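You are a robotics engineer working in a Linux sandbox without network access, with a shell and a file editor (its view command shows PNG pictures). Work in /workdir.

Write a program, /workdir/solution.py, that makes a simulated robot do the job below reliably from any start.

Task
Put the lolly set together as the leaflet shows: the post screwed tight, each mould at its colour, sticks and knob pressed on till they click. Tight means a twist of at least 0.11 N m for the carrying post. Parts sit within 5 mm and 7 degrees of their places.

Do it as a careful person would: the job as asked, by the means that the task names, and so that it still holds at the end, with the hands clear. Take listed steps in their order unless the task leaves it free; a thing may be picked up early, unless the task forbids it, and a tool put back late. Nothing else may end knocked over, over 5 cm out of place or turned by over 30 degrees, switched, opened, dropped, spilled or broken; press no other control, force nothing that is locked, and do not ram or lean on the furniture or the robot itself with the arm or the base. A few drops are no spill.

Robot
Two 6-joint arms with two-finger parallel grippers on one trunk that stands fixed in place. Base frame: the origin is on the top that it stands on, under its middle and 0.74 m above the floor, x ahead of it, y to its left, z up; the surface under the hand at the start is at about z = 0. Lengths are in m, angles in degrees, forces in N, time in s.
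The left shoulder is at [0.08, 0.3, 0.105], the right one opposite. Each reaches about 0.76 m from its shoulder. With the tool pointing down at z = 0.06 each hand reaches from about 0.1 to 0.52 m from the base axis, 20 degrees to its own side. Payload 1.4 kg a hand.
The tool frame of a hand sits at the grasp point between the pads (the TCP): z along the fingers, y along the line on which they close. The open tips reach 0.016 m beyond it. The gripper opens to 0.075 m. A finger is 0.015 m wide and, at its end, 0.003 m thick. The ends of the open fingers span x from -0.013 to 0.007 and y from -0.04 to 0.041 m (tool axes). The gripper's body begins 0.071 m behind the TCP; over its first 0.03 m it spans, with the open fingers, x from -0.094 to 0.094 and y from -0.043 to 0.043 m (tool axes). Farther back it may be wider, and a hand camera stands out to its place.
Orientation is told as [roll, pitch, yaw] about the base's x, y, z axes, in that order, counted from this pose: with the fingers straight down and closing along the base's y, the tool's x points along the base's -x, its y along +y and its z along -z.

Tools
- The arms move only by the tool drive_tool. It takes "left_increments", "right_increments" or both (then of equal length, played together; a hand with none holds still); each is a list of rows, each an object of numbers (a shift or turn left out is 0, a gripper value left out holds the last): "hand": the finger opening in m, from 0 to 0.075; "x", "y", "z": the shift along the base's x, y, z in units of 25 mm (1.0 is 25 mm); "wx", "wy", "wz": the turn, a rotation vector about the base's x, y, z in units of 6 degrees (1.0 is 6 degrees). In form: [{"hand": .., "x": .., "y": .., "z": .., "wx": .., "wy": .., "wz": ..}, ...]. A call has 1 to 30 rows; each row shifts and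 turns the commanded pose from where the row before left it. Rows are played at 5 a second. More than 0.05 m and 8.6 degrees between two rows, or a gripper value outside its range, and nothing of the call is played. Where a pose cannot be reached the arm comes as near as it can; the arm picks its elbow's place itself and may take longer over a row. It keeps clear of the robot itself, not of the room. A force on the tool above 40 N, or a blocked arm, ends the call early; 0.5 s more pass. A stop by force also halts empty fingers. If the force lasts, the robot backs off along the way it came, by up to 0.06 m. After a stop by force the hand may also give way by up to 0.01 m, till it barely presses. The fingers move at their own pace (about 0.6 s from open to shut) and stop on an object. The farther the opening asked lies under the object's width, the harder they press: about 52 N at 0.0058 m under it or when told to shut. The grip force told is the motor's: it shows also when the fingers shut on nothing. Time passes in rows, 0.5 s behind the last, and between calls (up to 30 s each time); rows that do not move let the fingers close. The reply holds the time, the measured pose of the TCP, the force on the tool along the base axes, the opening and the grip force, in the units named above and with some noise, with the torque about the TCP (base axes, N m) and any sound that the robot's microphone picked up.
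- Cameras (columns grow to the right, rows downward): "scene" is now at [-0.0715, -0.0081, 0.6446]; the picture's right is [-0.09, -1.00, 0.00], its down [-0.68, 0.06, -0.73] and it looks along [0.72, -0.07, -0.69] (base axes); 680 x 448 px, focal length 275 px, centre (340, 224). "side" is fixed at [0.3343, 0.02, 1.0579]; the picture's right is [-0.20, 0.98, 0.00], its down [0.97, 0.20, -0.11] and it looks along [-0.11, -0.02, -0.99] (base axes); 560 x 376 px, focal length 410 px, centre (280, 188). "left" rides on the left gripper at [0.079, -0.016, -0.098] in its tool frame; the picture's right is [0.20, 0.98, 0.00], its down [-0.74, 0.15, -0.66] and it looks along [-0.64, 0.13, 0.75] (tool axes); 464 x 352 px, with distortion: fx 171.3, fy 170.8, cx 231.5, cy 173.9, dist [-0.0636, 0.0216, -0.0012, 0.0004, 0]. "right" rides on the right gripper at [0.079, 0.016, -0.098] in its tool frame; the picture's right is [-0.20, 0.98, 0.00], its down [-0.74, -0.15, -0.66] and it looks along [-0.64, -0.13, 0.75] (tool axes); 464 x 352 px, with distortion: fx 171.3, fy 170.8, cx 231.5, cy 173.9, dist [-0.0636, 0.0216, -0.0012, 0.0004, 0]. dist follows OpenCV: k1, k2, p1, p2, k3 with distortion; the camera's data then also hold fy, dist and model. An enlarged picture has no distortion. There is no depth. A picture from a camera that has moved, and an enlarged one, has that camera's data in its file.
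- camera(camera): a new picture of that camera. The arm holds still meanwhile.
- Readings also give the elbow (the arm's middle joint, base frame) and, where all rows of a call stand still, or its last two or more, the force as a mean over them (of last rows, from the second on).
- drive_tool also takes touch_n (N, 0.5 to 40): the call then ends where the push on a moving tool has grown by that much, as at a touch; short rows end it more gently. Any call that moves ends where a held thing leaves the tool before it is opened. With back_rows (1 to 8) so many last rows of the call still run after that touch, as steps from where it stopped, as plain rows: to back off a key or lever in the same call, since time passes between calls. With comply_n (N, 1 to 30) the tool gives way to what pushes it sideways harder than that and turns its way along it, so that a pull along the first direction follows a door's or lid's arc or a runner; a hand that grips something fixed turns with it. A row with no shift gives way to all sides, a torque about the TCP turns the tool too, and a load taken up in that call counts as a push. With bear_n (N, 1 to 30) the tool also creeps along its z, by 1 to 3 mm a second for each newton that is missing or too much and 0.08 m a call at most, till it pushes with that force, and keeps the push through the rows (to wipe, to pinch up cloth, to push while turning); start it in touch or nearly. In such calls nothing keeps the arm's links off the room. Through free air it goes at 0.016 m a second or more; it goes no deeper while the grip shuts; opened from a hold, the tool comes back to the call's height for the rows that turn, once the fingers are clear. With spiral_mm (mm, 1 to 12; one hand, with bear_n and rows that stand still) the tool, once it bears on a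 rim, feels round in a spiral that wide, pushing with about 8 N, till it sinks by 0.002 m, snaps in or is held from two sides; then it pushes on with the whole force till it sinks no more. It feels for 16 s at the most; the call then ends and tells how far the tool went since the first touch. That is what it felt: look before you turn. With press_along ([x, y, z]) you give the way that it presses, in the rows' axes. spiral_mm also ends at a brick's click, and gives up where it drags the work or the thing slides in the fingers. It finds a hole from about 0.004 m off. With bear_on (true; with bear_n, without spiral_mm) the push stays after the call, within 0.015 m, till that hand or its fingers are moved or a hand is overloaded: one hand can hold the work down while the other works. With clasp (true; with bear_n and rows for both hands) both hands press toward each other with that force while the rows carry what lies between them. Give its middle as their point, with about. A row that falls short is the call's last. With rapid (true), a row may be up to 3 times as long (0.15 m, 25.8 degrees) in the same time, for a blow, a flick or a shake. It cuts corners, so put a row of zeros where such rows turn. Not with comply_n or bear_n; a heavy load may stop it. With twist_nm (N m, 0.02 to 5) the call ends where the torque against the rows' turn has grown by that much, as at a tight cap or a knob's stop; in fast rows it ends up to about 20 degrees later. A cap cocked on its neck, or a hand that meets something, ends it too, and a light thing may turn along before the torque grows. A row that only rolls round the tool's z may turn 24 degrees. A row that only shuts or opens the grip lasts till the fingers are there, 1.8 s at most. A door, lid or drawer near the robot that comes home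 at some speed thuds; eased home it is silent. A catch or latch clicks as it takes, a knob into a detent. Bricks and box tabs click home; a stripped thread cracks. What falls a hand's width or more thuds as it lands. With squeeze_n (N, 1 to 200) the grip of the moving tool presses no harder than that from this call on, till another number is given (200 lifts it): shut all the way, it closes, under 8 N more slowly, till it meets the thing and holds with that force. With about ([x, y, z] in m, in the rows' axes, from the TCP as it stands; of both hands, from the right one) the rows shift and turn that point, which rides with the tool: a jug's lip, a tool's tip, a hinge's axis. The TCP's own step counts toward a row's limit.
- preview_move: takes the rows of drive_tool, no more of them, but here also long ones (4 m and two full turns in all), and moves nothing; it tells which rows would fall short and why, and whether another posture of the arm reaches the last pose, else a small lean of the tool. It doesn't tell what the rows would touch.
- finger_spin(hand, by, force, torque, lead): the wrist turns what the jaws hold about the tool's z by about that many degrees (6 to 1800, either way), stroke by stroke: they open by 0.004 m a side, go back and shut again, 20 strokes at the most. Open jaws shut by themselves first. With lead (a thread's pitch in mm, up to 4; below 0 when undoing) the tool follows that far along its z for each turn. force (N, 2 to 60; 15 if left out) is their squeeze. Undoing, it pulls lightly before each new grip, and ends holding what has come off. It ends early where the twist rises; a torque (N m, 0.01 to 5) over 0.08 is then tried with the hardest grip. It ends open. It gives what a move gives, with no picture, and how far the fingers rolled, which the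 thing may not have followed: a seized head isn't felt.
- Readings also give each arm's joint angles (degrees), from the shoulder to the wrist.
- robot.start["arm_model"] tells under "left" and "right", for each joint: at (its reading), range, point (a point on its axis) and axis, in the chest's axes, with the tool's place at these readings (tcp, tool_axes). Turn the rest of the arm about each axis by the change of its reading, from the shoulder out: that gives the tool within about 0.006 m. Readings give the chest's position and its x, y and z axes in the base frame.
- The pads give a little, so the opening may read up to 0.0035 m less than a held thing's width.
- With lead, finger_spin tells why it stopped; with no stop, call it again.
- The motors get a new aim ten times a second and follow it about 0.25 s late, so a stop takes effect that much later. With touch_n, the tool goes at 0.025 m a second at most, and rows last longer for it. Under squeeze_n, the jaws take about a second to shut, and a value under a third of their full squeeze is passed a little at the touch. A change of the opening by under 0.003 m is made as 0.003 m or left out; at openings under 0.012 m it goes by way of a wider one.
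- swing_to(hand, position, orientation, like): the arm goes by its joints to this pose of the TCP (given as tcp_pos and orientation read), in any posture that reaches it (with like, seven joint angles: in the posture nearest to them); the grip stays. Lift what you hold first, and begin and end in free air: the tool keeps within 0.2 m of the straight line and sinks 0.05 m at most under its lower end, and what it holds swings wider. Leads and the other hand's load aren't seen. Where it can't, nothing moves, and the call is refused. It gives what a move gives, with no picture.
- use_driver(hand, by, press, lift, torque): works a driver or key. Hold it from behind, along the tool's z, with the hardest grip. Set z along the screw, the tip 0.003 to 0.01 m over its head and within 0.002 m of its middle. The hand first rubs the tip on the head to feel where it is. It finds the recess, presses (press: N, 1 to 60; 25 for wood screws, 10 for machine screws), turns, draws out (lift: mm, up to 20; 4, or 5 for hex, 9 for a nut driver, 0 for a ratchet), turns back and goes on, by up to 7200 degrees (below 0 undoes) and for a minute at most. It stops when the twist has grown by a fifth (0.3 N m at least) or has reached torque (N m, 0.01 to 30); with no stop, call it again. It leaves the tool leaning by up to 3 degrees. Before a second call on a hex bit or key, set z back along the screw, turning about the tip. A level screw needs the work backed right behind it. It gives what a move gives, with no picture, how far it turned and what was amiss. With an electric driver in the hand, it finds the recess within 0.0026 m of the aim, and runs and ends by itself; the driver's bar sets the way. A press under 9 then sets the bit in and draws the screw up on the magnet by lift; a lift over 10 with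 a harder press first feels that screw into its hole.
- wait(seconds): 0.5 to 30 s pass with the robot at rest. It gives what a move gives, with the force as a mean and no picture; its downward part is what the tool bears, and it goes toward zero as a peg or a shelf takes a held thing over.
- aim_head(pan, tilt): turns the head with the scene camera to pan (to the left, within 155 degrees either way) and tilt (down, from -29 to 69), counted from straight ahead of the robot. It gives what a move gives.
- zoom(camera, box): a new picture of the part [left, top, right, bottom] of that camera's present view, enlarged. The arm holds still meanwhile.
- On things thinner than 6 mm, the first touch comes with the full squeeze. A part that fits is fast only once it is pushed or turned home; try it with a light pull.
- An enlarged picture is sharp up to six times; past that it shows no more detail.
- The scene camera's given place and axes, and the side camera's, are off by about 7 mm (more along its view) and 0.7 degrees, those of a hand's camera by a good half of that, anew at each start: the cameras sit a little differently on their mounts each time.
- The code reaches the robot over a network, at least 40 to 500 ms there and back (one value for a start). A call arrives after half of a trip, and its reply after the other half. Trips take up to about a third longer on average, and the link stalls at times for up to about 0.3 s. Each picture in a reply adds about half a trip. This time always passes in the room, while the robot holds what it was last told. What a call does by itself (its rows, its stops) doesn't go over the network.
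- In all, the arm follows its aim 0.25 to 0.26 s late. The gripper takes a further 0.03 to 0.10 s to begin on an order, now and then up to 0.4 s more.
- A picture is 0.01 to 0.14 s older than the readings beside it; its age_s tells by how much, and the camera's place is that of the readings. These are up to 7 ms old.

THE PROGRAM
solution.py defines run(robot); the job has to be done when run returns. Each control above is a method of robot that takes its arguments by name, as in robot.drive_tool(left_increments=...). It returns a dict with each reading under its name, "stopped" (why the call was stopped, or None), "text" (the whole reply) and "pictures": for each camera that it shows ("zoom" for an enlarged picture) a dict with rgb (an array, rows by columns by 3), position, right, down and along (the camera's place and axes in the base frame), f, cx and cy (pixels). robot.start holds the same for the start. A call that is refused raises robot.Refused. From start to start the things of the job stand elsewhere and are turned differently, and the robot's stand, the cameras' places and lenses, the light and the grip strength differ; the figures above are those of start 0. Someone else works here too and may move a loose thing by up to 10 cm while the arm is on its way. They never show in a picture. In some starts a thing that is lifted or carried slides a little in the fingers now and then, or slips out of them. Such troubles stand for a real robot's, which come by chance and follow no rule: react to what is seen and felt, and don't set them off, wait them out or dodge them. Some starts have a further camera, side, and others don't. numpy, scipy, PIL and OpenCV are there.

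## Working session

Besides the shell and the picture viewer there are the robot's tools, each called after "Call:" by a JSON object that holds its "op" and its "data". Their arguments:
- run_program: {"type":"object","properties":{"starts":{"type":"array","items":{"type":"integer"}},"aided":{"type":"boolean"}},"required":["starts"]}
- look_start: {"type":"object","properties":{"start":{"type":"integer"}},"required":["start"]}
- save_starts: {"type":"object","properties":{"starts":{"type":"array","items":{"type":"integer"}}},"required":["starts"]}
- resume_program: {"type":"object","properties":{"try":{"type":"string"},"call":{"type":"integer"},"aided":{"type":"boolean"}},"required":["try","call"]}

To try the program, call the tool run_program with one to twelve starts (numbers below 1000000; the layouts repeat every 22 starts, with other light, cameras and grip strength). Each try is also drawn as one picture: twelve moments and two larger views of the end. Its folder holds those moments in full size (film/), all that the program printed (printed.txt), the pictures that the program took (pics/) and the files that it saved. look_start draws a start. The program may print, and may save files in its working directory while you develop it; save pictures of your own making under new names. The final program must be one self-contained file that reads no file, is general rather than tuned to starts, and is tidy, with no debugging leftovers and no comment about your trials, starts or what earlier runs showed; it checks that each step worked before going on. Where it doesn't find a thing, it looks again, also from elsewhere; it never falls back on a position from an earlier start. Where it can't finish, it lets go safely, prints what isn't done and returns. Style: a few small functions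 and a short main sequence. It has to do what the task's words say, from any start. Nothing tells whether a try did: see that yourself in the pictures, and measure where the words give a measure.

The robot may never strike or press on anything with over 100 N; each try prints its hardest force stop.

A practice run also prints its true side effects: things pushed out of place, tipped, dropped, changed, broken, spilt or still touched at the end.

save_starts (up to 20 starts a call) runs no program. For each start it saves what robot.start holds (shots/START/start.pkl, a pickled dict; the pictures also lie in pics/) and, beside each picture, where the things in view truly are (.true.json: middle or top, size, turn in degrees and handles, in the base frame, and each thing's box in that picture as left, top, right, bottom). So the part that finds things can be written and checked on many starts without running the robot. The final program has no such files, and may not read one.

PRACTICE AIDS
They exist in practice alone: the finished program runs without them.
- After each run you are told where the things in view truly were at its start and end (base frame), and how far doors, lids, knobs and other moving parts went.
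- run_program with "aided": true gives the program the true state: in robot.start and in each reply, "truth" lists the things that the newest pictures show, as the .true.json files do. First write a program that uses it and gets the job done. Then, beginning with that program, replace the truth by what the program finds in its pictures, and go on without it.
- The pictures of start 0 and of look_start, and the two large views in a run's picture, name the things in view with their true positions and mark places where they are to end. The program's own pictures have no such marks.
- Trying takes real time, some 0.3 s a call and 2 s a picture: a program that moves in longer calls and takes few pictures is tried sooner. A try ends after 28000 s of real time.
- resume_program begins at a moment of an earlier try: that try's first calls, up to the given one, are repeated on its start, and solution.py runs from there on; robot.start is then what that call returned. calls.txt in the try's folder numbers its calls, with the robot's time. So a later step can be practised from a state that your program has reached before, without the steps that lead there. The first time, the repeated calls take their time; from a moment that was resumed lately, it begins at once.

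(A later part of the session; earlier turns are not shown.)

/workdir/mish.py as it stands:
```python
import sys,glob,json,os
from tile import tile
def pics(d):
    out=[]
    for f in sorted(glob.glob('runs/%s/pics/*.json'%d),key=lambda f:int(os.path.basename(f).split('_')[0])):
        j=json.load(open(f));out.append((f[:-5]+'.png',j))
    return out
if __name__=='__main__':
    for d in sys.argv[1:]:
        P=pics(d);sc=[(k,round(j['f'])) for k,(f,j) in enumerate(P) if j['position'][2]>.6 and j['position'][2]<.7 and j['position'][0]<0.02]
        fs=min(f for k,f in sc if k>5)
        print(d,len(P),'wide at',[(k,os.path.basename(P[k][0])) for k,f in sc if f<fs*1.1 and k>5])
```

View /tmp/m1.png

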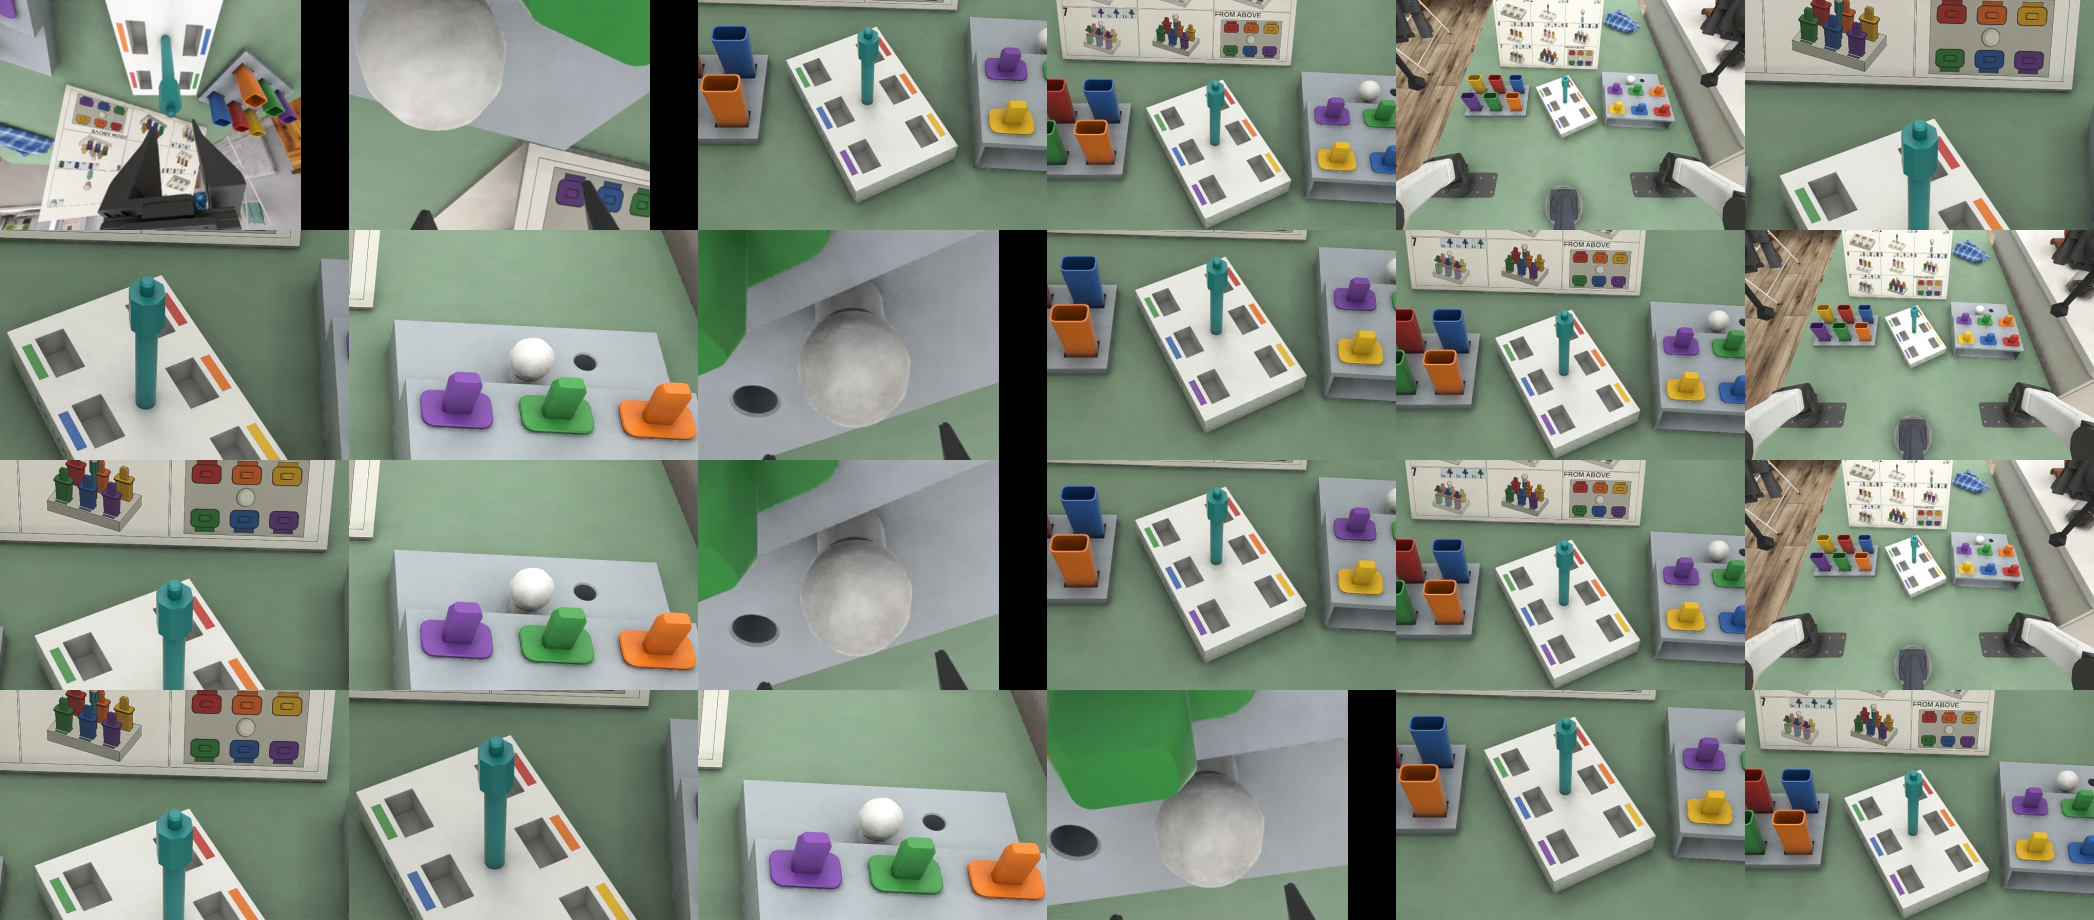

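```bash
cd /workdir; ls; ls src; cat kn1.py; cat kn8.py; grep -n "def glimpse" -A40 src/*.py | head -120
```

```text
__pycache__
bias1.py
bias2.py
build.sh
calib.py
calib2.py
calib3.py
calib4.py
counter.py
dbg.py
dev.py
dims.py
drop.py
ed.py
edge.py
edge2.py
final_v036.txt
final_v037.txt
fl.py
fl2.py
fstat.py
heldset.py
heldtest.py
ins1.py
kn1.py
kn2.py
kn3.py
kn4.py
kn5.py
kn6.py
kn7.py
kn8.py
kn9.py
knob1.py
knob2.py
laxtest.py
lay.py
lg.sh
mish.py
mock.py
mould1.py
mould2.py
mould3.py
mould4.py
mould5.py
p26.py
p27.py
p28.py
p29.py
p30.py
p31.py
p32.py
p33.py
p34.py
p35.py
pics
pk.py
pl1.py
pl2.py
replay.py
rk.py
rk2.py
runs
sc.py
sc2.py
sc3.py
sheet.py
shots
show_lower.py
solution.py
src
src_tidy
src_v020
src_v025
src_v027
src_v028
src_v029
src_v030
src_v034
src_v035
src_v036
src_v037
start0
stat_press.py
sv0.py
sv1.py
sv2.py
sv3.py
sv4.py
t1.py
t2.py
t3.py
t4.py
t5.py
t6.py
tile.py
arm.py
calibrate.py
cell.py
devkit.py
exp1.py
exp10.py
exp11.py
exp12.py
exp13.py
exp14.py
exp15.py
exp16.py
exp2.py
exp3.py
exp4.py
exp5.py
exp6.py
exp7.py
exp8.py
exp9.py
expbase.py
expkit.py
fit.py
grips.py
kin.py
main.py
old_skills.txt
plan.py
room.py
skills.py
survey.py
things.py
"""Rebuild the cell's state offline from a run's recorded pictures."""
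from sv3 import *
from mish import pics
def picture(P_,k):
    f,j=P_[k];return dict(j,rgb=cv2.imread(f)[:,:,::-1])
def rebuild(run):
    R,cell=setup(run);P_=pics(run)
    for a in cell.arms:
        j=[j for f,j in P_ if f.endswith('000_%s.png'%a.side)][0];a.lens=dict(a.lens,**j)
    survey(cell);stand=cell.things['stand'];k=next(k for k in range(6,99) if P_[k][1]['position'][0]>0.0 or P_[k][1]['position'][2]<.6)
    for arm in cell.arms:
        sights=[]
        while not (P_[k][1]['position'][0]<0 and P_[k][1]['position'][2]>.6):
            p=picture(P_,k);q=inverse(arm.base,camera_frame(p)@inv(arm.mount));k+=1
            if not sights: arm.white=white_of(p['rgb'])
            view=View(p,arm.eye(q),arm.white);found=sight_stand(view,stand,len(sights)<2)
            if found.share>.6 and found.count>150: sights.append((q,inv(view.frame)@found.at));adjust(arm,sights,stand)
        k+=1;print(arm.side,len(sights),arm.errors.round(1))
    return R,cell,P_
def hand_view(arm,P_,k):
    p=picture(P_,k);q=inverse(arm.base,camera_frame(p)@inv(arm.mount));arm.joints=lambda:q;return View(p,arm.eye(q),arm.white)
def head_view(cell,P_,k):
    p=picture(P_,k);return View(p,cell.head.fix@camera_frame(p),cell.head.white)
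def state(run):
    f='/tmp/state_%s.pkl'%run
    if not os.path.exists(f):
        R,cell,P_=rebuild(run);pickle.dump((cell.things,cell.head.fix,[(a.errors,a.white) for a in cell.arms]),open(f,'wb'))
    R,cell=setup(run);cell.things,cell.head.fix,E=pickle.load(open(f,'rb'));cell.head.levelled=True;cell.doubts={}
    for a,(e,w) in zip(cell.arms,E): a.set_errors(e);a.white=w
    return R,cell,pics(run)
if __name__=='__main__':
    for r in sys.argv[1:]:
        R,cell,P_=state(r);print({n:P(at) for n,at in cell.things.items()})
from kn1 import *
class Cam:
    def __init__(s,v): s.v=v
    def look(s,*a): return s.v
ims=[]
for run,pairs in (('036_start291',[(89,90),(100,102),(107,108),(107,109),(107,110),(74,None),(100,None)]),('036_start290',[(66,67),(66,68),(66,69),(66,None)])):
    R,cell,P_=state(run);arm=cell.arms[1]
    cell.things['post']=seat_of('post',cell.things);cell.seated=['post'];del cell.things['knob']
    def V(k): return head_view(cell,P_,k) if P_[k][1]['position'][2]>.6 else hand_view(arm,P_,k)
    k0=72 if '291' in run else 64
    cell.place('stand',flat(fit_thing(cell,V(k0),'stand',cell.things['stand'],RESTING,.03).at))
    for a,b in pairs:
        arm.joints=lambda:arm.park
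        w=V(a)
        if b is None:
            R.Z=[picture(P_,a)];R.lens=dict(R.lens,rgb=R.lens['rgb']);cam=cell.head;last=[];look=Head.look
            class C2:
                def look(s,*x): last.append(cell.head.look(*x));return last[-1]
            t=time.time();f=locate(cell,C2(),w,'knob');c=last[0]
        else: c=V(b);t=time.time();f=locate(cell,Cam(c),w,'knob')
        print(run,a,b,f and (P(f.at),apply(f.at,KNOB.centre).round(3),'%.2f %d'%(f.share,f.count),f.sure()),'%.1fs'%(time.time()-t))
        ims.append(overlay(c,[(KNOB,f.at,(0,0,255))] if f else []))
tile(ims,'/tmp/m1.png',4,330)
src/skills.py:9:def glimpse(cell, arm, name, slack, search=0.008):
src/skills.py-10-    """Look with a hand's camera where a thing exactly is, and note that. False if it should show and does not."""
src/skills.py-11-    at, shape = cell.things[name], SHAPES[name]
src/skills.py-12-    view, pivot = arm.look(apply(at, shape.corners), 0.25 if name in SEATS else 0.03), pose(apply(at, shape.centre))
src/skills.py-13-    guesses = (pivot @ turn("z", yaw) @ inv(pivot) @ at for yaw in (0, -7, 7, -14, 14) if abs(yaw) <= 3 * slack[5])
src/skills.py-14-    found = first_good(fit_thing(cell, view, name, guess, slack, search, trust=0.3) for guess in guesses)
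src/skills.py-15-    if found.fair():
src/skills.py-16-        cell.place(name, found.at)
src/skills.py-17-    return found.fair() or found.hidden()
src/skills.py-18-
src/skills.py-19-
src/skills.py-20-def sight(cell, arm, name, slack, search=0.008):
src/skills.py-21-    if not glimpse(cell, arm, name, slack, search):
src/skills.py-22-        cell.doubt(name)
src/skills.py-23-        raise Trouble("the %s is not where it was" % name)
src/skills.py-24-
src/skills.py-25-
src/skills.py-26-def sight_held(cell, arm):
src/skills.py-27-    """Look how the part lies in the fingers, where it may have slid or swung. False if that cannot be made out."""
src/skills.py-28-    name, tool = arm.holds, arm.tool()
src/skills.py-29-    view = arm.look(apply(tool @ arm.held, SHAPES[name].corners), 0.25)
src/skills.py-30-    guesses = ((tool @ turn("y", lean) @ arm.held @ shift(z=-drop), search)
src/skills.py-31-               for drop, search in ((0, 0.004), (0, 0.012), (0.014, 0.008)) for lean in (0, -10, 10, -22, 22, -40, 40))
src/skills.py-32-    found = first_good(fit_thing(cell, view, name, at, IN_FINGERS, search, tool, trust=0.3) for at, search in guesses)
src/skills.py-33-    if found.fair():
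src/skills.py-34-        arm.held = inv(tool) @ found.at
src/skills.py-35-    return found.fair() or found.hidden()
src/skills.py-36-
src/skills.py-37-
src/skills.py-38-def check_neck(cell, arm):
src/skills.py-39-    """Look whether the neck of the knob that has just been lifted points another way than was thought."""
src/skills.py-40-    tool = arm.tool()
src/skills.py-41-    view = arm.look(apply(tool @ arm.held, KNOB.centre + box(*[(-0.02, 0.02)] * 3)), 0.1)
src/skills.py-42-    found = fit_thing(cell, view, "knob", tool @ arm.held, IN_FINGERS, 0.006, tool, trust=0.3)
src/skills.py-43-    poses = [pose(apply(found.at, KNOB.centre) - apply(rest, KNOB.centre)) @ rest for rest in KNOB_RESTS]
src/skills.py-44-    best = by_its_neck(cell, view, found, poses)
src/skills.py-45-    if best.sure() and tilt_of(inv(found.at) @ best.at) > 12:
src/skills.py-46-        arm.held = inv(tool) @ best.at
src/skills.py-47-
src/skills.py-48-
src/skills.py-49-def hover(cell, arm, tool):
```

```bash
cd /workdir; cat src/fit.py; cat src/skills.py
```

```text
# ---------------------------------------------------------------- shapes and how they are fitted to pictures


def box(x, y, z):
    return np.array([(a, b, c) for a in x for b in y for c in z], float)


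def ring(radius, z, sides=24):
    a = 2 * np.pi * np.arange(sides) / sides
    return np.c_[radius * np.cos(a), radius * np.sin(a), np.full(sides, z)]


def oblong(length, width, z, corner=0.0, at=(0, 0)):
    """Outline, counter-clockwise, of a level rectangle with rounded corners."""
    points = []
    for k, (sx, sy) in enumerate([(1, 1), (-1, 1), (-1, -1), (1, -1)]):
        for a in np.linspace(0, np.pi / 2, 5 if corner else 1) + k * np.pi / 2:
            points.append((at[0] + sx * (length / 2 - corner) + corner * np.cos(a),
                           at[1] + sy * (width / 2 - corner) + corner * np.sin(a), z))
    return np.array(points)


def along(a, b, spacing):
    n = max(1, int(round(np.linalg.norm(b - a) / spacing)))
    return a + (b - a) * ((np.arange(n) + 0.5) / n)[:, None]


def dotted(triangle, spacing):
    n = int(np.linalg.norm(triangle - np.roll(triangle, 1, 0), axis=1).max() / spacing) + 1
    i, j = np.triu_indices(n + 1)
    return np.c_[i, j - i, n - j] / n @ triangle


def thinned(points, spacing):
    return points[np.unique(np.round(points / spacing), axis=0, return_index=True)[1]]


class Shape:
    """A thing as convex pieces (mm), with the outlines of its bright top faces (holes run clockwise)."""

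    def __init__(self, pieces, faces=(), spacing=3.0, silhouette=True, centre=None):
        self.pieces = [np.vstack(p) / 1000 for p in pieces]
        self.planes, edges, skin = [], [], []
        for corners in self.pieces:
            hull = ConvexHull(corners)
            skin += [dotted(corners[triangle], spacing / 1500) for triangle in hull.simplices]
            self.planes.append(np.unique(hull.equations.round(7), axis=0))
            for i, neighbours in enumerate(hull.neighbors):
                for k, j in enumerate(neighbours):
                    n, m = hull.equations[i, :3], hull.equations[j, :3]
                    if j > i and n @ m < 0.99999:
                        a, b = corners[np.delete(hull.simplices[i], k)]
                        edges += [(p, unit(b - a), n, m, n + m) for p in along(a, b, spacing / 1000)]
        self.skin = thinned(np.vstack(skin), max(spacing, 3) / 1000)
        edges = edges if silhouette else []
        self.drawn = np.zeros(len(edges), bool)
        for outline in faces:
            for a, b in zip(outline / 1000, np.roll(outline, -1, 0) / 1000):
                t = unit(b - a)
                edges += [(p, t, UP, -UP, np.cross(t, UP)) for p in along(a, b, spacing / 1000)]
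        self.drawn = np.r_[self.drawn, np.ones(len(edges) - len(self.drawn), bool)]
        if edges:
            self.points, self.tangents, self.first, self.second, self.outward = map(np.array, zip(*edges))
        self.corners, self.tree = np.vstack(self.pieces), cKDTree(self.skin)
        self.low, self.high = self.corners.min(0), self.corners.max(0)
        self.centre = (self.low + self.high) / 2 if centre is None else np.array(centre) / 1000
        self.radius = np.linalg.norm(self.corners - self.centre, axis=1).max()

    def gap(self, points, most):
        """How near points in the shape's own frame come to its skin, up to the most that matters."""
        near = points[((points > self.low - most) & (points < self.high + most)).all(1)]
        return min(most, self.tree.query(near, distance_upper_bound=most)[0].min()) if len(near) else most

    def distance(self, points):
        """How far points in the shape's own frame lie outside it, at the least."""
        return np.min([(points @ p[:, :3].T + p[:, 3]).max(1) for p in self.planes], axis=0)

    def hides(self, eye, points, grow):
        """Which points the shape, grown by so much, hides from the eye (all in its own frame)."""
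        hidden = np.zeros(len(points), bool)
        for p in self.planes:
            start = p[:, :3] @ eye + p[:, 3] - grow
            rate = (points - eye) @ p[:, :3].T
            t = -start / np.where(np.abs(rate) < 1e-12, 1e-12, rate)
            enter = np.where(rate < 0, t, 0).max(1)
            hidden |= enter < np.where(rate >= 0, t, 1).min(1)
        return hidden


class View:
    """A picture without distortion, and the camera's frame in the base's."""

    def __init__(self, picture, frame, white=1.0):
        self.rgb = cv2.GaussianBlur((picture["rgb"] / white).astype(np.float32), (0, 0), 0.8)
        self.f, self.middle = picture["f"], np.array([picture["cx"], picture["cy"]]) - 0.5
        self.size = np.array(self.rgb.shape[1::-1])
        self.frame = frame
        self.blockers = []
        self.maps = {}

    def project(self, points):
        p = apply(inv(self.frame), points)
        return p[..., :2] / np.maximum(p[..., 2:], 1e-3) * self.f + self.middle

    def rays(self, pixels):
        p = (np.asarray(pixels, float) - self.middle) / self.f
        return np.concatenate([p, np.ones_like(p[..., :1])], -1) @ self.frame[:3, :3].T

    def on_level(self, pixels, z):
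        rays, eye = self.rays(pixels), self.frame[:3, 3]
        return eye + rays * (z - eye[2]) / np.minimum(rays[..., 2:], -1e-3)

    def likeness(self, colour):
        if colour not in self.maps:
            self.maps[colour] = likeness(self.rgb, colour).astype(np.float32)
        return self.maps[colour]


def sample(image, pixels):
    p = pixels.astype(np.float32)
    return cv2.remap(image, p[..., 0], p[..., 1], cv2.INTER_LINEAR, borderMode=cv2.BORDER_REPLICATE)


def visible_edges(view, shape, at):
    """Points of the shape's outline that the view shows: index, place, pixel, outward direction and worth.

    Those on an edge that is seen end on crowd together, and are worth little."""
    eye = apply(inv(at), view.frame[:3, 3])
    to_eye = eye - shape.points
    front, back = (shape.first * to_eye).sum(1) > 0, (shape.second * to_eye).sum(1) > 0
    index = np.flatnonzero(np.where(shape.drawn, front, front != back))
    local = shape.points[index]
    points = apply(at, local)
    pixels = view.project(points)
    keep = ((pixels > 3) & (pixels < view.size - 4)).all(1)
    beside = local + unit(shape.outward[index]) * 2e-4
    behind = eye + (beside - eye) * np.where(shape.drawn[index], 0.995, 3.0)[:, None]
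    keep &= ~shape.hides(eye, behind, 0.0)
    for other, place, grow in view.blockers:
        to_other = inv(place)
        keep &= ~other.hides(apply(to_other, view.frame[:3, 3]), apply(to_other, points), grow)
    index, points, pixels = index[keep], points[keep], pixels[keep]
    tangent = view.project(points + shape.tangents[index] @ at[:3, :3].T * 1e-3) - pixels
    outward = view.project(points + shape.outward[index] @ at[:3, :3].T * 1e-3) - pixels
    normals = unit(tangent[:, ::-1] * (1, -1))
    normals *= np.where((normals * outward).sum(1) < 0, -1, 1)[:, None]
    across = np.linalg.norm(np.cross(unit(to_eye[index]), shape.tangents[index]), axis=1)
    return index, points, pixels, normals, np.minimum(across / 0.45, 1)


def best_offset(view, colour, pixels, normals, reach):
    """The shift of the whole outline, in pixels, that lays it best on the edges of that colour."""
    stride = max(2.0, reach / 16)
    soft = cv2.GaussianBlur(view.likeness(colour) if colour else view.rgb, (0, 0), stride * 0.8)
    grid = np.arange(-reach, reach + 1e-6, stride)
    offsets = np.stack(np.meshgrid(grid, grid), -1).reshape(-1, 1, 2)
    few = slice(None, None, max(1, len(pixels) // 200))
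    p, n = pixels[few] + offsets, normals[few] * stride * 1.5
    fall = sample(soft, p - n) - sample(soft, p + n)
    score = np.clip(fall if colour else np.linalg.norm(fall, axis=2) / 100, -0.1, 0.4).mean(1)
    return offsets[np.argmax(score * (1 - 0.15 * (offsets[:, 0] ** 2).sum(1) / reach ** 2)), 0]


def nearest_edges(view, colour, pixels, normals, drawn, reach, trust):
    """For each point of an outline, how far out the picture's edge lies, and how clear it is (0 to 1)."""
    s = np.arange(-int(reach) - 4, int(reach) + 5, dtype=float)
    line = pixels[:, None] + normals[:, None] * s[:, None]
    rgb = sample(view.rgb, line)
    slope = np.linalg.norm(rgb[:, 2:] - rgb[:, :-2], axis=2)
    a, b, c = slope[:, 2:-4], slope[:, 3:-3], slope[:, 4:-2]
    clear = np.clip(b / 14, 0, 1) * (b >= a) * (b > c)
    if colour:
        like, inner, outer = sample(view.likeness(colour), line), rgb[:, 1:-7].sum(2), rgb[:, 7:-1].sum(2)
        darker = np.clip(6 * (inner - outer) / (inner + 30), 0, 1) * (like[:, 2:-6] > 0.3)
        clear *= np.maximum(darker * drawn[:, None], np.clip(2 * (like[:, 1:-7] - like[:, 7:-1]), trust, 1))
    else:
        clear *= b > 7
    s = s[4:-4]
    best = np.argmax(clear * np.sqrt(b) / (1 + (s / reach) ** 2), axis=1)
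    a, b, c, clear = (v[np.arange(len(best)), best] for v in (a, b, c, clear))
    return s[best] + np.clip(0.5 * (c - a) / np.maximum(2 * b - a - c, 1e-3), -0.5, 0.5), clear


class Fit:
    """Where a thing is, how many points of its outline are in view, and how many of them were found."""

    def __init__(self, at, shown, count):
        self.at, self.shown, self.count, self.share = at, shown, count, count / max(shown, 1)
        self.bonus = 0.0  # for a thing in a place that is made for it

    def hidden(self):
        return self.shown < 25

    def fair(self):
        return not self.hidden() and self.share >= 0.48

    def merit(self):
        return self.count / (self.shown + 25) + self.bonus

    def sure(self):
        return self.share > 0.78 - 2 * self.bonus


def first_good(fits):
    """The first of the fits that is clearly good, or else the best one."""
    best = None
    for found in fits:
        best = found if best is None or found.merit() > best.merit() + 0.09 else best
        if best.share > 0.83:
            break
    return best


def fit(views, shape, colour, guess, slack, pivot=None, search=0.0, reach=0.004, trust=0.0):
    """Move the shape from its guessed pose till its outline lies on the edges that the views show.

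    slack is how far the guess may be off (mm and degrees), along and about the axes of the frame pivot. Without a
    colour any edge counts; with one, edges that do not show it count by trust, since gloss may hide it."""
    pivot = guess @ pose(shape.centre) if pivot is None else pivot
    held, moved = inv(pivot) @ guess, np.zeros(6)
    prior = np.diag(1 / np.r_[np.array(slack[:3]) / 1000, np.radians(slack[3:])] ** 2)
    rounds = ([None] if search else []) + list(np.geomspace(reach, 0.0007, 9))
    for wide in rounds:
        frame = pivot @ pose(moved[:3], rot(moved[3:]))
        matrix, vector, shown, count = prior.copy(), -prior @ moved, 0, 0
        for view in views:
            index, points, pixels, normals, worth = visible_edges(view, shape, frame @ held)
            if len(index) < 4:
                continue
            scale = view.f / np.median(apply(inv(view.frame), points)[:, 2])
            if wide is None:
                miss = normals @ best_offset(view, colour, pixels, normals, search * scale)
                weight = 0.02 * worth
            else:
                span = max(2.5, wide * scale)
                miss, clear = nearest_edges(view, colour, pixels, normals, shape.drawn[index], span, trust)
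                weight = 0.25 * worth * clear / (1 + (3 * miss / span) ** 2) ** 2 / max(1.0, span / 3)
                shown, count = shown + worth.sum(), count + worth @ ((clear > 0.2) & (np.abs(miss) < span * 0.6))
            axes = pivot[:3, :3].T
            moves = [np.tile(a, (len(points), 1)) for a in axes] + [np.cross(a, points - frame[:3, 3]) for a in axes]
            slopes = ((view.project(points + 1e-5 * np.array(moves)) - pixels) * normals).sum(2) / 1e-5
            matrix += (slopes * weight) @ slopes.T
            vector += (slopes * weight) @ miss
        moved += np.linalg.solve(matrix, vector)
    return Fit(pivot @ pose(moved[:3], rot(moved[3:])) @ held, shown, count)

# ---------------------------------------------------------------- handling the parts

# How far off a guess may be (mm and degrees): for a held part along the tool's axes, and for the host that it goes on.
IN_FINGERS = (3, 0.5, 3, 0.7, 4, 0.7)
HOST_SLACK = {"stand": (4, 4, 1, 0.2, 0.2, 2), "post": (2, 2, 0.2, 0.2, 0.2, 4), "mould": (2, 2, 0.3, 1, 1, 2)}


def glimpse(cell, arm, name, slack, search=0.008):
    """Look with a hand's camera where a thing exactly is, and note that. False if it should show and does not."""
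    at, shape = cell.things[name], SHAPES[name]
    view, pivot = arm.look(apply(at, shape.corners), 0.25 if name in SEATS else 0.03), pose(apply(at, shape.centre))
    guesses = (pivot @ turn("z", yaw) @ inv(pivot) @ at for yaw in (0, -7, 7, -14, 14) if abs(yaw) <= 3 * slack[5])
    found = first_good(fit_thing(cell, view, name, guess, slack, search, trust=0.3) for guess in guesses)
    if found.fair():
        cell.place(name, found.at)
    return found.fair() or found.hidden()


def sight(cell, arm, name, slack, search=0.008):
    if not glimpse(cell, arm, name, slack, search):
        cell.doubt(name)
        raise Trouble("the %s is not where it was" % name)


def sight_held(cell, arm):
    """Look how the part lies in the fingers, where it may have slid or swung. False if that cannot be made out."""
    name, tool = arm.holds, arm.tool()
    view = arm.look(apply(tool @ arm.held, SHAPES[name].corners), 0.25)
    guesses = ((tool @ turn("y", lean) @ arm.held @ shift(z=-drop), search)
               for drop, search in ((0, 0.004), (0, 0.012), (0.014, 0.008)) for lean in (0, -10, 10, -22, 22, -40, 40))
    found = first_good(fit_thing(cell, view, name, at, IN_FINGERS, search, tool, trust=0.3) for at, search in guesses)
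    if found.fair():
        arm.held = inv(tool) @ found.at
    return found.fair() or found.hidden()


def check_neck(cell, arm):
    """Look whether the neck of the knob that has just been lifted points another way than was thought."""
    tool = arm.tool()
    view = arm.look(apply(tool @ arm.held, KNOB.centre + box(*[(-0.02, 0.02)] * 3)), 0.1)
    found = fit_thing(cell, view, "knob", tool @ arm.held, IN_FINGERS, 0.006, tool, trust=0.3)
    poses = [pose(apply(found.at, KNOB.centre) - apply(rest, KNOB.centre)) @ rest for rest in KNOB_RESTS]
    best = by_its_neck(cell, view, found, poses)
    if best.sure() and tilt_of(inv(found.at) @ best.at) > 12:
        arm.held = inv(tool) @ best.at


def hover(cell, arm, tool):
    travel(cell, arm, arm.need(tool))
    arm.settle(tool, 0.003)


def hover_with(cell, arm, at):
    """Bring the held part above a pose, and see that it is still in its place in the fingers."""
    hover(cell, arm, raised(at, kind_of(arm.holds).lift_at(at)) @ inv(arm.held))
    if not sight_held(cell, arm):
        raise Trouble("the %s has shifted in the fingers" % arm.holds)


def take(cell, name, option):
    """Come down on a part and close the fingers on it."""
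    arm, grip, lift = option.arm, option.grip, cell.lift_of(name)

    def tool(height):
        return raised(cell.things[name] @ option.hold, height)

    cell.misses.append(tool(0))
    arm.grip(min(arm.width(), grip.width + PLAY))
    hover(cell, arm, tool(lift))
    arm.grip(grip.width + PLAY)
    sight(cell, arm, name, (5, 5, 1.5, 1.5, 1.5, 6), 0.012)
    arm.slide(tool(lift), shake=1)
    arm.slide(tool(0), shake=0.8)
    glimpse(cell, arm, name, (1.5, 1.5, 1, 0.5, 0.5, 2), 0.004)
    arm.settle(tool(0), 0.0015)
    arm.clicked = False
    arm.grip(0)
    if not grip.least < arm.width() < grip.width + 0.003:
        raise Trouble("the fingers missed the %s" % name)
    cell.misses.pop()
    arm.holds, arm.span, arm.snags = name, round(arm.width() + 0.001, 3), 0
    arm.held = inv(min(grip.tools, key=lambda hold: np.abs(hold - option.hold).sum()))


def lift_out(cell, arm):
    """Lift the part that the fingers have closed on; one that lies is first drawn clear of what stands close by."""
    tool, lift = arm.tool(arm.aim), cell.lift_of(arm.holds)
    if tilt_of(cell.things[arm.holds]) > 30:
        room, load = cell.room(arm), carried(arm)

        def freedom(step):
            postures = [arm.solve(pose(step) @ raised(tool, height)) for height in (0.01, lift / 2, lift)]
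            return -1 if any(q is None for q in postures) else min(room.clearance(q, load, 0.005) for q in postures)

        tool = pose(max(np.vstack([np.zeros(3), ring(0.005, 0, 8), ring(0.01, 0, 8)]), key=freedom)) @ tool
        arm.slide(raised(tool, 0.005), pace=0.003, shake=0.5)
    arm.slide(raised(tool, lift), shake=0.7, push=0)
    arm.settle(raised(tool, lift), 0.004)


def let_go(cell, arm):
    """Open the fingers, rise off the part and look at it."""
    arm.play([arm.joints()] * 3, push=0)
    name, tool = arm.holds, arm.tool()
    cell.things[name], arm.holds = tool @ arm.held, None
    arm.grip(arm.span + PLAY)
    above = raised(tool, cell.lift_of(name))
    arm.slide(above, shake=0.5)
    arm.settle(above, 0.004)
    sight(cell, arm, name, (3, 3, 2, 3, 3, 4))


def held_option(arm):
    """The grip in which an arm holds its part, as it has turned out."""
    return Option(0, arm, Grip(inv(arm.held), kind_of(arm.holds).copies, arm.span, 0), inv(arm.held))


def turn_for(cell, arm, at, push=0):
    """Choose which way round the held part goes to a pose. False if the arm cannot bring it there."""
    best = best_hold(cell.room(arm), kind_of(arm.holds), held_option(arm).grip, at, push=push, spare=0)
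    if best:
        arm.held = inv(best[1])
    return bool(best)


def sink(arm, tool, push):
    """Let the tool down toward a pose in short steps, for as long as it follows."""
    before = np.inf
    while before - arm.above(tool) > 0.002 and not arm.clicked:
        before = arm.above(tool)
        arm.slide(raised(tool, max(before - 0.007, 0)), pace=0.002, shake=0.7, push=push)


def check_held(cell, arm):
    """See that the part has not slid in the fingers since the last look."""
    before, shape = arm.held, SHAPES[arm.holds]
    if not sight_held(cell, arm) or np.abs(apply(before, shape.corners) - apply(arm.held, shape.corners)).max() > 0.004:
        raise Trouble("the %s has slid in the fingers" % arm.holds)


def hops_about(arm, at):
    """Small level shifts, none at first, to try for a hole with."""
    hops = np.vstack([np.zeros(3), ring(0.002, 0, 6)[[0, 3, 1, 4, 2, 5]], ring(0.004, 0, 2)])
    return [pose(hop) for hop in apply(arm.facing(at[:2, 3]), hops)]


def lower(cell, arm, at, entry, loose):
    """Lower the held part from straight above to a pose, and try a little beside wherever it stops on a rim.

    Gives the tool's pose for the part to be all the way down."""
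    arm.slide(raised(at, kind_of(arm.holds).lift_at(at)) @ inv(arm.held), shake=1)
    for count, hop in enumerate(hops_about(arm, at)):
        tool = hop @ at @ inv(arm.held)
        arm.slide(raised(tool, entry + 0.007), shake=1)
        arm.settle(raised(tool, entry + 0.007), 0.0008)
        if count:
            check_held(cell, arm)
        sink(arm, tool, 0)
        sink(arm, tool, 2.5)
        if arm.above(tool) < loose or arm.clicked:
            return tool
        arm.slide(raised(arm.tool(), 0.004), push=0)
    raise Trouble("the %s does not come down where it should" % arm.holds)


def set_down(cell, arm):
    """Put the held part down at a waystation, to be taken in another grip."""
    kind = kind_of(arm.holds)
    at = best_detour(cell, arm.holds, [held_option(arm)], spare=0).at
    turn_for(cell, arm, at)
    hover_with(cell, arm, at)
    cell.stops[arm.holds].append(at)
    in_rack = tilt_of(at) < 30 and at[2, 3] > 0.002
    if in_rack:
        rack = cell.things[kind.rack]
        sight(cell, arm, kind.rack, (3, 3, 1, 0.2, 0.2, 1.5), 0.005)
        at = cell.things[kind.rack] @ inv(rack) @ at
    lower(cell, arm, at, kind.entry if in_rack else 0.005, 0.008)
    let_go(cell, arm)


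def lay_aside(cell, arm):
    """Let a part that is badly held down on the table by feel, to be found anew."""
    room, name = cell.room(arm), arm.holds
    tools = (shift(*spot, 0.022) @ arm.facing(spot) @ turn("z", yaw) @ turn("y", -tilt) @ DOWN
             for radius in (0.07, 0.05) for spot in free_spots(cell, name, cell.things, radius)
             for yaw in (0, -25, 25) for tilt in (30, 10, 50))
    tool = next((tool for tool in tools if rate(room, tool, arm.span, 0.1) is not None), None)
    if tool is None:
        raise Trouble("there is no room to lay the %s aside" % name)
    hover(cell, arm, raised(tool, 0.1))
    sink(arm, tool, 0)
    cell.things[name], arm.holds = arm.tool() @ arm.held, None
    cell.doubt(name)
    arm.grip(arm.span + 2 * PLAY)
    arm.slide(raised(tool, 0.1), shake=0.5)


def press_home(arm, tool):
    """Push straight down toward a pose, harder wherever it goes no deeper, till the held part clicks.

    Near the end it may stand on the rim, so there it is eased before each push, and set over the middle or a little
    beside."""
    force, most, aim, hops = 8, most_push(tool), tool, itertools.cycle(hops_about(arm, tool))
    while not arm.clicked and force < most + 4:
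        before = arm.above(tool)
        if before < -0.012:
            raise Trouble("the %s has gone past its seat" % arm.holds)
        if 0.002 < before < 0.01:
            aim = next(hops) @ tool
            arm.slide(raised(aim, before + 0.002), shake=1, push=0)
        if not arm.clicked:
            arm.press(raised(aim, before), min(force, most))
        force += 4 * (before - arm.above(tool) < 0.003)
    return arm.clicked


def insert(cell, arm):
    """Bring the held part over its seat, aim by eye, lower it in and, if the grip allows, press it home."""
    name, kind = arm.holds, kind_of(arm.holds)
    host = SEATS[name][0]
    hover_with(cell, arm, seat_of(name, cell.things))
    sight(cell, arm, host, HOST_SLACK[host.split()[-1]])
    tool = lower(cell, arm, seat_of(name, cell.things), kind.entry, max(kind.loose, kind.entry / 2))
    cell.note_seated(name, not kind.push or name != "post" and press_home(arm, tool))
    let_go(cell, arm)
    if not cell.at_seat(name):
        raise Trouble("the %s has not stayed in its seat" % name)
    cell.note_seated(name, name != "post" and arm.clicked)


def stroke_range(cell, arm, turned):
    """From and to which angles the hand can turn about the post; they lie a whole number of its flats apart."""
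    def possible(angle):
        return rate(cell.room(arm), turned(angle), arm.span, 0, KINDS["post"].push) is not None

    def reach(sign):
        return [0, *itertools.takewhile(possible, range(15 * sign, 76 * sign, 15 * sign))][-1]

    high, low = reach(1), reach(-1)
    length = min((high - low) // 45 * 45, 90)
    if not length:
        raise Trouble("there is no room to turn the post")
    end = 15 * ((high + low - length) // 30)
    return end + length, end


def screw_tight(cell, arm):
    """Turn the post clockwise, stroke by stroke, till the twist is well above what is asked."""
    axis, tool, angle, twists = pose(cell.things["post"][:3, 3]), arm.tool(arm.aim), 0, [0]

    def turned(degrees):
        return axis @ turn("z", degrees) @ inv(axis) @ tool

    start, end = stroke_range(cell, arm, turned)
    for _ in range(1800 // (start - end)):
        arm.slide(turned(angle), shake=0.6, push=KINDS["post"].push)
        while angle > end:
            angle = max(end, angle - (22.5 if twists[-1] < 0.14 else 4))
            arm.follow([turned(angle + 1), turned(angle)], pace=0.012)
            twists.append(arm.reply[arm.side + "_moment"][2])
            if min(twists[-2:]) > 0.28 or min(twists[-6:]) > 0.2:
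                return True
        arm.play([arm.aim] * 3, push=0)
        tool = raised(tool, min(0, arm.tool()[2, 3] - tool[2, 3]) / 2)
        arm.grip(arm.span + PLAY)
        arm.follow([turned(a) for a in range(end + 15, start + 1, 15)], pace=0.02)
        angle = start
        arm.settle(turned(angle), 0.0025)
        arm.grip(0)
        if abs(arm.width() - arm.span) > 0.004:
            raise Trouble("the fingers missed the post")
    return False


def fasten(cell, name):
    """Take hold of a part that stands loose in its seat, and screw or press it home."""
    option, seat = next(iter(fastening_options(cell, name, cell.things)), None), seat_of(name, cell.things)
    if option is None:
        raise Trouble("no hand can get at the %s to fasten it" % name)
    arm, yaw = option.arm, yaw_of(inv(seat) @ cell.things[name])
    cell.things[name] = cell.things[name] @ turn("z", wrap(yaw, 360 / kind_of(name).copies) - yaw)
    take(cell, name, option)
    cell.note_seated(name, screw_tight(cell, arm) if name == "post" else press_home(arm, seat @ option.hold))
    let_go(cell, arm)
    if name != "post":
        cell.tries[name] += 1
        down = cell.tries[name] > 2 and (inv(seat) @ cell.things[name])[2, 3] < 0.0015
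        cell.note_seated(name, arm.clicked or down)
        if down and not arm.clicked:
            print("The %s is all the way down under the full push, though no click was heard." % name)
    sight(cell, arm, "stand", (6, 6, 1, 0.2, 0.2, 6), 0.015)


def carry_along(cell, arm, handle, poses):
    """Lift the stand, take it through the poses and set it down. False if it does not come down to the table."""
    try:
        arm.slide(raised(poses[0] @ handle, CARRY_LIFT), pace=0.002, shake=0.6, push=-2.5)
        arm.follow([raised(at @ handle, CARRY_LIFT) for at in poses[1:]], pace=0.008, shake=0.5)
    finally:
        cell.place("stand", flat(arm.tool(arm.aim) @ inv(handle)))
        arm.slide(cell.things["stand"] @ handle, pace=0.003, shake=0.5, push=0)
    return arm.above(cell.things["stand"] @ handle) < 0.005


def carry_stand(cell, goal):
    """Carry the stand by its knob to a pose, just above the table, in as many strokes as it takes."""
    for _ in range(6):
        cell.place("stand", cell.things["stand"])
        path = Floor(cell).path(goal)
        if len(path) < 3:
            return
        option, poses = longest_stroke(cell, path)
        arm = option.arm
        take(cell, "knob", option)
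        handle = inv(poses[0]) @ arm.tool(arm.aim)
        if not carry_along(cell, arm, handle, poses):
            carry_along(cell, arm, handle, poses[::-1])
            raise Trouble("something is in the stand's way")
        let_go(cell, arm)
        sight(cell, arm, "stand", (6, 6, 1, 0.2, 0.2, 5), 0.015)
```

```bash
cd /workdir; cat src/cell.py src/main.py; cat runs/037_start302/printed.txt | head -60
```

```text
# ---------------------------------------------------------------- what the robot knows


class Cell:
    """The robot, where the things are believed to be, which parts are in their seats, and which have been made fast.

    doubts holds the things that are still to be found for sure, each with its best fit so far, and stops the
    waystations at which each part has been set down."""

    def __init__(self, robot):
        self.robot, self.things, self.seated, self.fast, self.head = robot, {}, [], set(), None
        self.doubts, self.stops = dict.fromkeys(RACKS + ORDER), collections.defaultdict(list)
        self.tries, self.misses, self.mishaps, self.random = collections.Counter(), [], 0, np.random.default_rng(0)
        self.arms = [Arm(robot, "left"), Arm(robot, "right")]
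        self.arms[0].other, self.arms[1].other = self.arms[::-1]

    def room(self, arm, *without):
        return Room(arm, self.things, without + (arm.holds,))

    def holder(self, name):
        return next((arm for arm in self.arms if arm.holds == name), None)

    def with_stand_at(self, at):
        """The things' places if the stand is at a pose, with the parts on it squarely in their seats."""
        things = {**self.things, "stand": at}
        for name in self.seated:
            things[name] = at @ seat_on_stand(name)
            if name not in self.fast:
                things[name][2, 3] = self.things[name][2, 3]
        if "post" in self.seated:
            things["post"] = things["post"] @ turn("z", yaw_of(self.things["post"]) - yaw_of(self.things["stand"]))
        return things

    def place(self, name, at):
        self.things = self.with_stand_at(at) if name == "stand" else {**self.things, name: at}

    def bodies(self, name, at):
        """What else there is, as shapes with their places, if a thing is at a pose."""
        things = self.with_stand_at(at) if name == "stand" else dict(self.things)
        things.update({arm.holds: arm.tool() @ arm.held for arm in self.arms if arm.holds})
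        return ([(SHAPES[other], place) for other, place in things.items() if other != name]
                + [body for arm in self.arms for body in arm_bodies(arm, arm.joints())])

    def slots(self, name):
        """The free slots of a part's rack."""
        kind = kind_of(name)
        slots = [self.things[kind.rack] @ slot for slot in kind.slots if kind.rack in self.things]
        others = [at for other, at in self.things.items() if other != name and other in SEATS]
        return [slot for slot in slots if all(apart(slot, at, kind.shape) > 0.03 for at in others)]

    def lift_of(self, name):
        """How far a part has to rise to come free."""
        at = self.things[name]
        return kind_of(name).lift_at(at) - ((at - seat_of(name, self.things))[2, 3] if name in self.seated else 0)

    def note_seated(self, name, fast):
        self.seated += [name] * (name not in self.seated)
        if fast and name not in self.fast:
            self.fast.add(name)
            self.mishaps = 0

    def whim(self):
        """A random cost that grows with each further mishap on one part, so that other ways get tried."""
        return self.random.uniform(0, max(0, self.mishaps - 1))

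    def wariness(self, tool):
        """The added cost of a pose that is like those at which taking a part has failed."""
        return 3 * sum(alike(tool, miss, 0.02) for miss in self.misses)

    def doubt(self, name):
        if name in SEATS:
            self.doubts[name] = None

    def note_found(self, name, found):
        self.doubts[name] = found
        if found:
            self.things[name] = found.at
            if found.sure():
                del self.doubts[name]

    def at_seat(self, name):
        """Whether a part stands in its seat, fast or not."""
        if name in self.doubts:
            return False
        kind, off = kind_of(name), inv(seat_of(name, self.things)) @ self.things[name]
        if name in self.fast:
            return np.linalg.norm(off[:3, 3]) < 0.015
        return (np.hypot(*off[:2, 3]) < 0.007 and -0.006 < off[2, 3] < kind.loose and tilt_of(off) < 8
                and (kind.copies > 2 or abs(wrap(yaw_of(off), 180)) < 10))


def travel(cell, arm, q):
    """Bring the arm, with what it holds, to a posture, once the other is out of the way."""
    if np.abs(arm.other.aim - arm.other.park).max() > 3:
        travel_alone(cell, arm.other, arm.other.park)
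    travel_alone(cell, arm, q)


def carried(arm):
    """Points on the hand and on what it holds, in the tool's frame."""
    points = hand_points(arm.side, arm.width())
    return np.vstack([points, apply(arm.held, SHAPES[arm.holds].skin)]) if arm.holds else points


def travel_alone(cell, arm, q):
    cell.room(arm).travel(q, carried(arm))


def park(cell, arm):
    if np.abs(arm.aim - arm.park).max() > 3:
        travel_alone(cell, arm, arm.park)

# ---------------------------------------------------------------- the job


def rise(cell):
    """Bring the hands up from their start and out of the scene camera's view."""
    for arm in cell.arms:
        arm.slide(pose(arm.tool()[:3, 3] + (-0.02, 0, 0.08)) @ turn("y", -25) @ DOWN, pace=0.012)
        arm.swing(arm.need(shift(0.3, arm.base[1, 3], 0.28) @ turn("y", -35) @ DOWN))
        arm.swing(arm.park)


def free_hand(cell, arm):
    """After a mishap: keep a loose part that is still well held, let go of anything else, and rise clear."""
    if np.abs(arm.aim - arm.park).max() <= 3 and not arm.holds:
        return
    arm.play([arm.joints()] * 3, push=0)
    name = arm.holds
    if name:
        cell.things[name] = arm.tool() @ arm.held
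        arm.snags += 1
        if arm.clicked or cell.at_seat(name):
            cell.note_seated(name, arm.clicked)
        if name in cell.seated or abs(arm.width() - arm.span) > 0.005:
            arm.holds = None
            cell.doubt(name)
    if not arm.holds:
        arm.grip(max(arm.width(), arm.span) + PLAY * (arm.reply[arm.side + "_grasp_force"] > 3))
    tool = arm.tool()
    for height in (0.075, 0.05, 0.025):
        if all(arm.solve(raised(tool, height * k), 0) is not None for k in (0.5, 1)):
            return arm.slide(raised(tool, height), shake=0.5)


def get_bearings(cell):
    """Find all things anew, measure the arms if that is still to do, and see which parts are in their seats."""
    for arm in cell.arms:
        free_hand(cell, arm)
    survey(cell)
    for arm in cell.arms:
        if not arm.calibrated:
            calibrate(cell, arm)
    if not any(arm.holds for arm in cell.arms):
        for name, found in list(cell.doubts.items()):
            cell.things[name] = look_around(cell, name, found)
            del cell.doubts[name]
    cell.seated = [name for name in ORDER if not cell.holder(name) and cell.at_seat(name)]
    cell.fast = {name for name in cell.seated if name in cell.fast or not kind_of(name).push}


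def fetch(cell, name):
    """Bring the stand to where this step's parts go on best, and pick the part up."""
    step = next(step for step in STEPS if name in step)
    goal = best_station(cell, [other for other in step if other not in cell.seated]) if "knob" in cell.fast else None
    if goal is not None:
        carry_stand(cell, goal)
    choices = (not cell.stops[name] and options(cell, name, cell.things[name], cell.things)
               or options(cell, name, cell.things[name], cell.things, spare=0))
    option = to_seat(cell, name, choices, cell.things) or best_detour(cell, name, choices).option
    take(cell, name, option)
    lift_out(cell, option.arm)
    if name == "knob":
        check_neck(cell, option.arm)


def deliver(cell, arm):
    """Put the held part in its seat, or down at a waystation if this grip does not serve there."""
    name, kind = arm.holds, kind_of(arm.holds)
    if not follow_stand(cell):
        raise Trouble("the stand has moved")
    if turn_for(cell, arm, seat_of(name, cell.things), pressing(kind, held_option(arm).grip)):
        insert(cell, arm)
    else:
        set_down(cell, arm)


def put_on(cell, name):
    """Get a part fast in its seat, from wherever it is."""
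    for _ in range(12):
        if name in cell.fast:
            return
        holder = next((arm for arm in cell.arms if arm.holds), None)
        if holder and (holder.snags > 2 or not sight_held(cell, holder)):
            lay_aside(cell, holder)
        elif holder and holder.holds == name:
            deliver(cell, holder)
        elif holder:
            set_down(cell, holder)
        elif cell.doubts:
            raise Trouble("the %s has still to be found" % next(iter(cell.doubts)))
        elif name in cell.seated:
            fasten(cell, name)
        else:
            fetch(cell, name)
    raise Trouble("the %s does not get home" % name)


def assemble(cell):
    """Work through the leaflet, looking at everything anew at the start, after each mishap and at the end."""
    for _ in range(20):
        try:
            get_bearings(cell)
            if cell.fast == set(ORDER):
                return
            for name in ORDER:
                put_on(cell, name)
        except (Trouble, cell.robot.Refused, ValueError, cv2.error) as trouble:
            print("Looking again, because", trouble)
            cell.mishaps += 1


def stand_down(cell):
    """Put down what is still held and bring the hands clear."""
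    for arm in cell.arms:
        try:
            free_hand(cell, arm)
            if arm.holds:
                lay_aside(cell, arm)
            park(cell, arm)
        except Trouble as trouble:
            print("The %s arm stays where it is, because %s" % (arm.side, trouble))


def run(robot):
    cell = Cell(robot)
    rise(cell)
    cell.head = Head(robot)
    assemble(cell)
    stand_down(cell)
    missing = [name for name in ORDER if name not in cell.fast]
    print("Not done: " + ", ".join(missing) if missing else "The lolly set is put together.")
Looking again, because the knob is not where it was
Looking again, because the knob is not where it was
Looking again, because the knob is not where it was
Looking again, because the knob is not where it was
Looking again, because the knob is not where it was
Looking again, because the knob is not where it was
Looking again, because the knob is not where it was
Looking again, because the knob is not where it was
Looking again, because the knob is not where it was
Looking again, because the knob is not where it was
Looking again, because the knob is not where it was
Looking again, because the knob is not where it was
Looking again, because the knob is not where it was
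Looking again, because the knob is not where it was
Looking again, because the knob is not where it was
Looking again, because the knob is not where it was
Looking again, because the knob is not where it was
Looking again, because the knob is not where it was
Looking again, because the knob is not where it was
Looking again, because the knob is not where it was
Not done: knob, yellow mould, orange mould, red mould, yellow stick, orange stick, red stick, purple mould, blue mould, green mould, purple stick, blue stick, green stick
```

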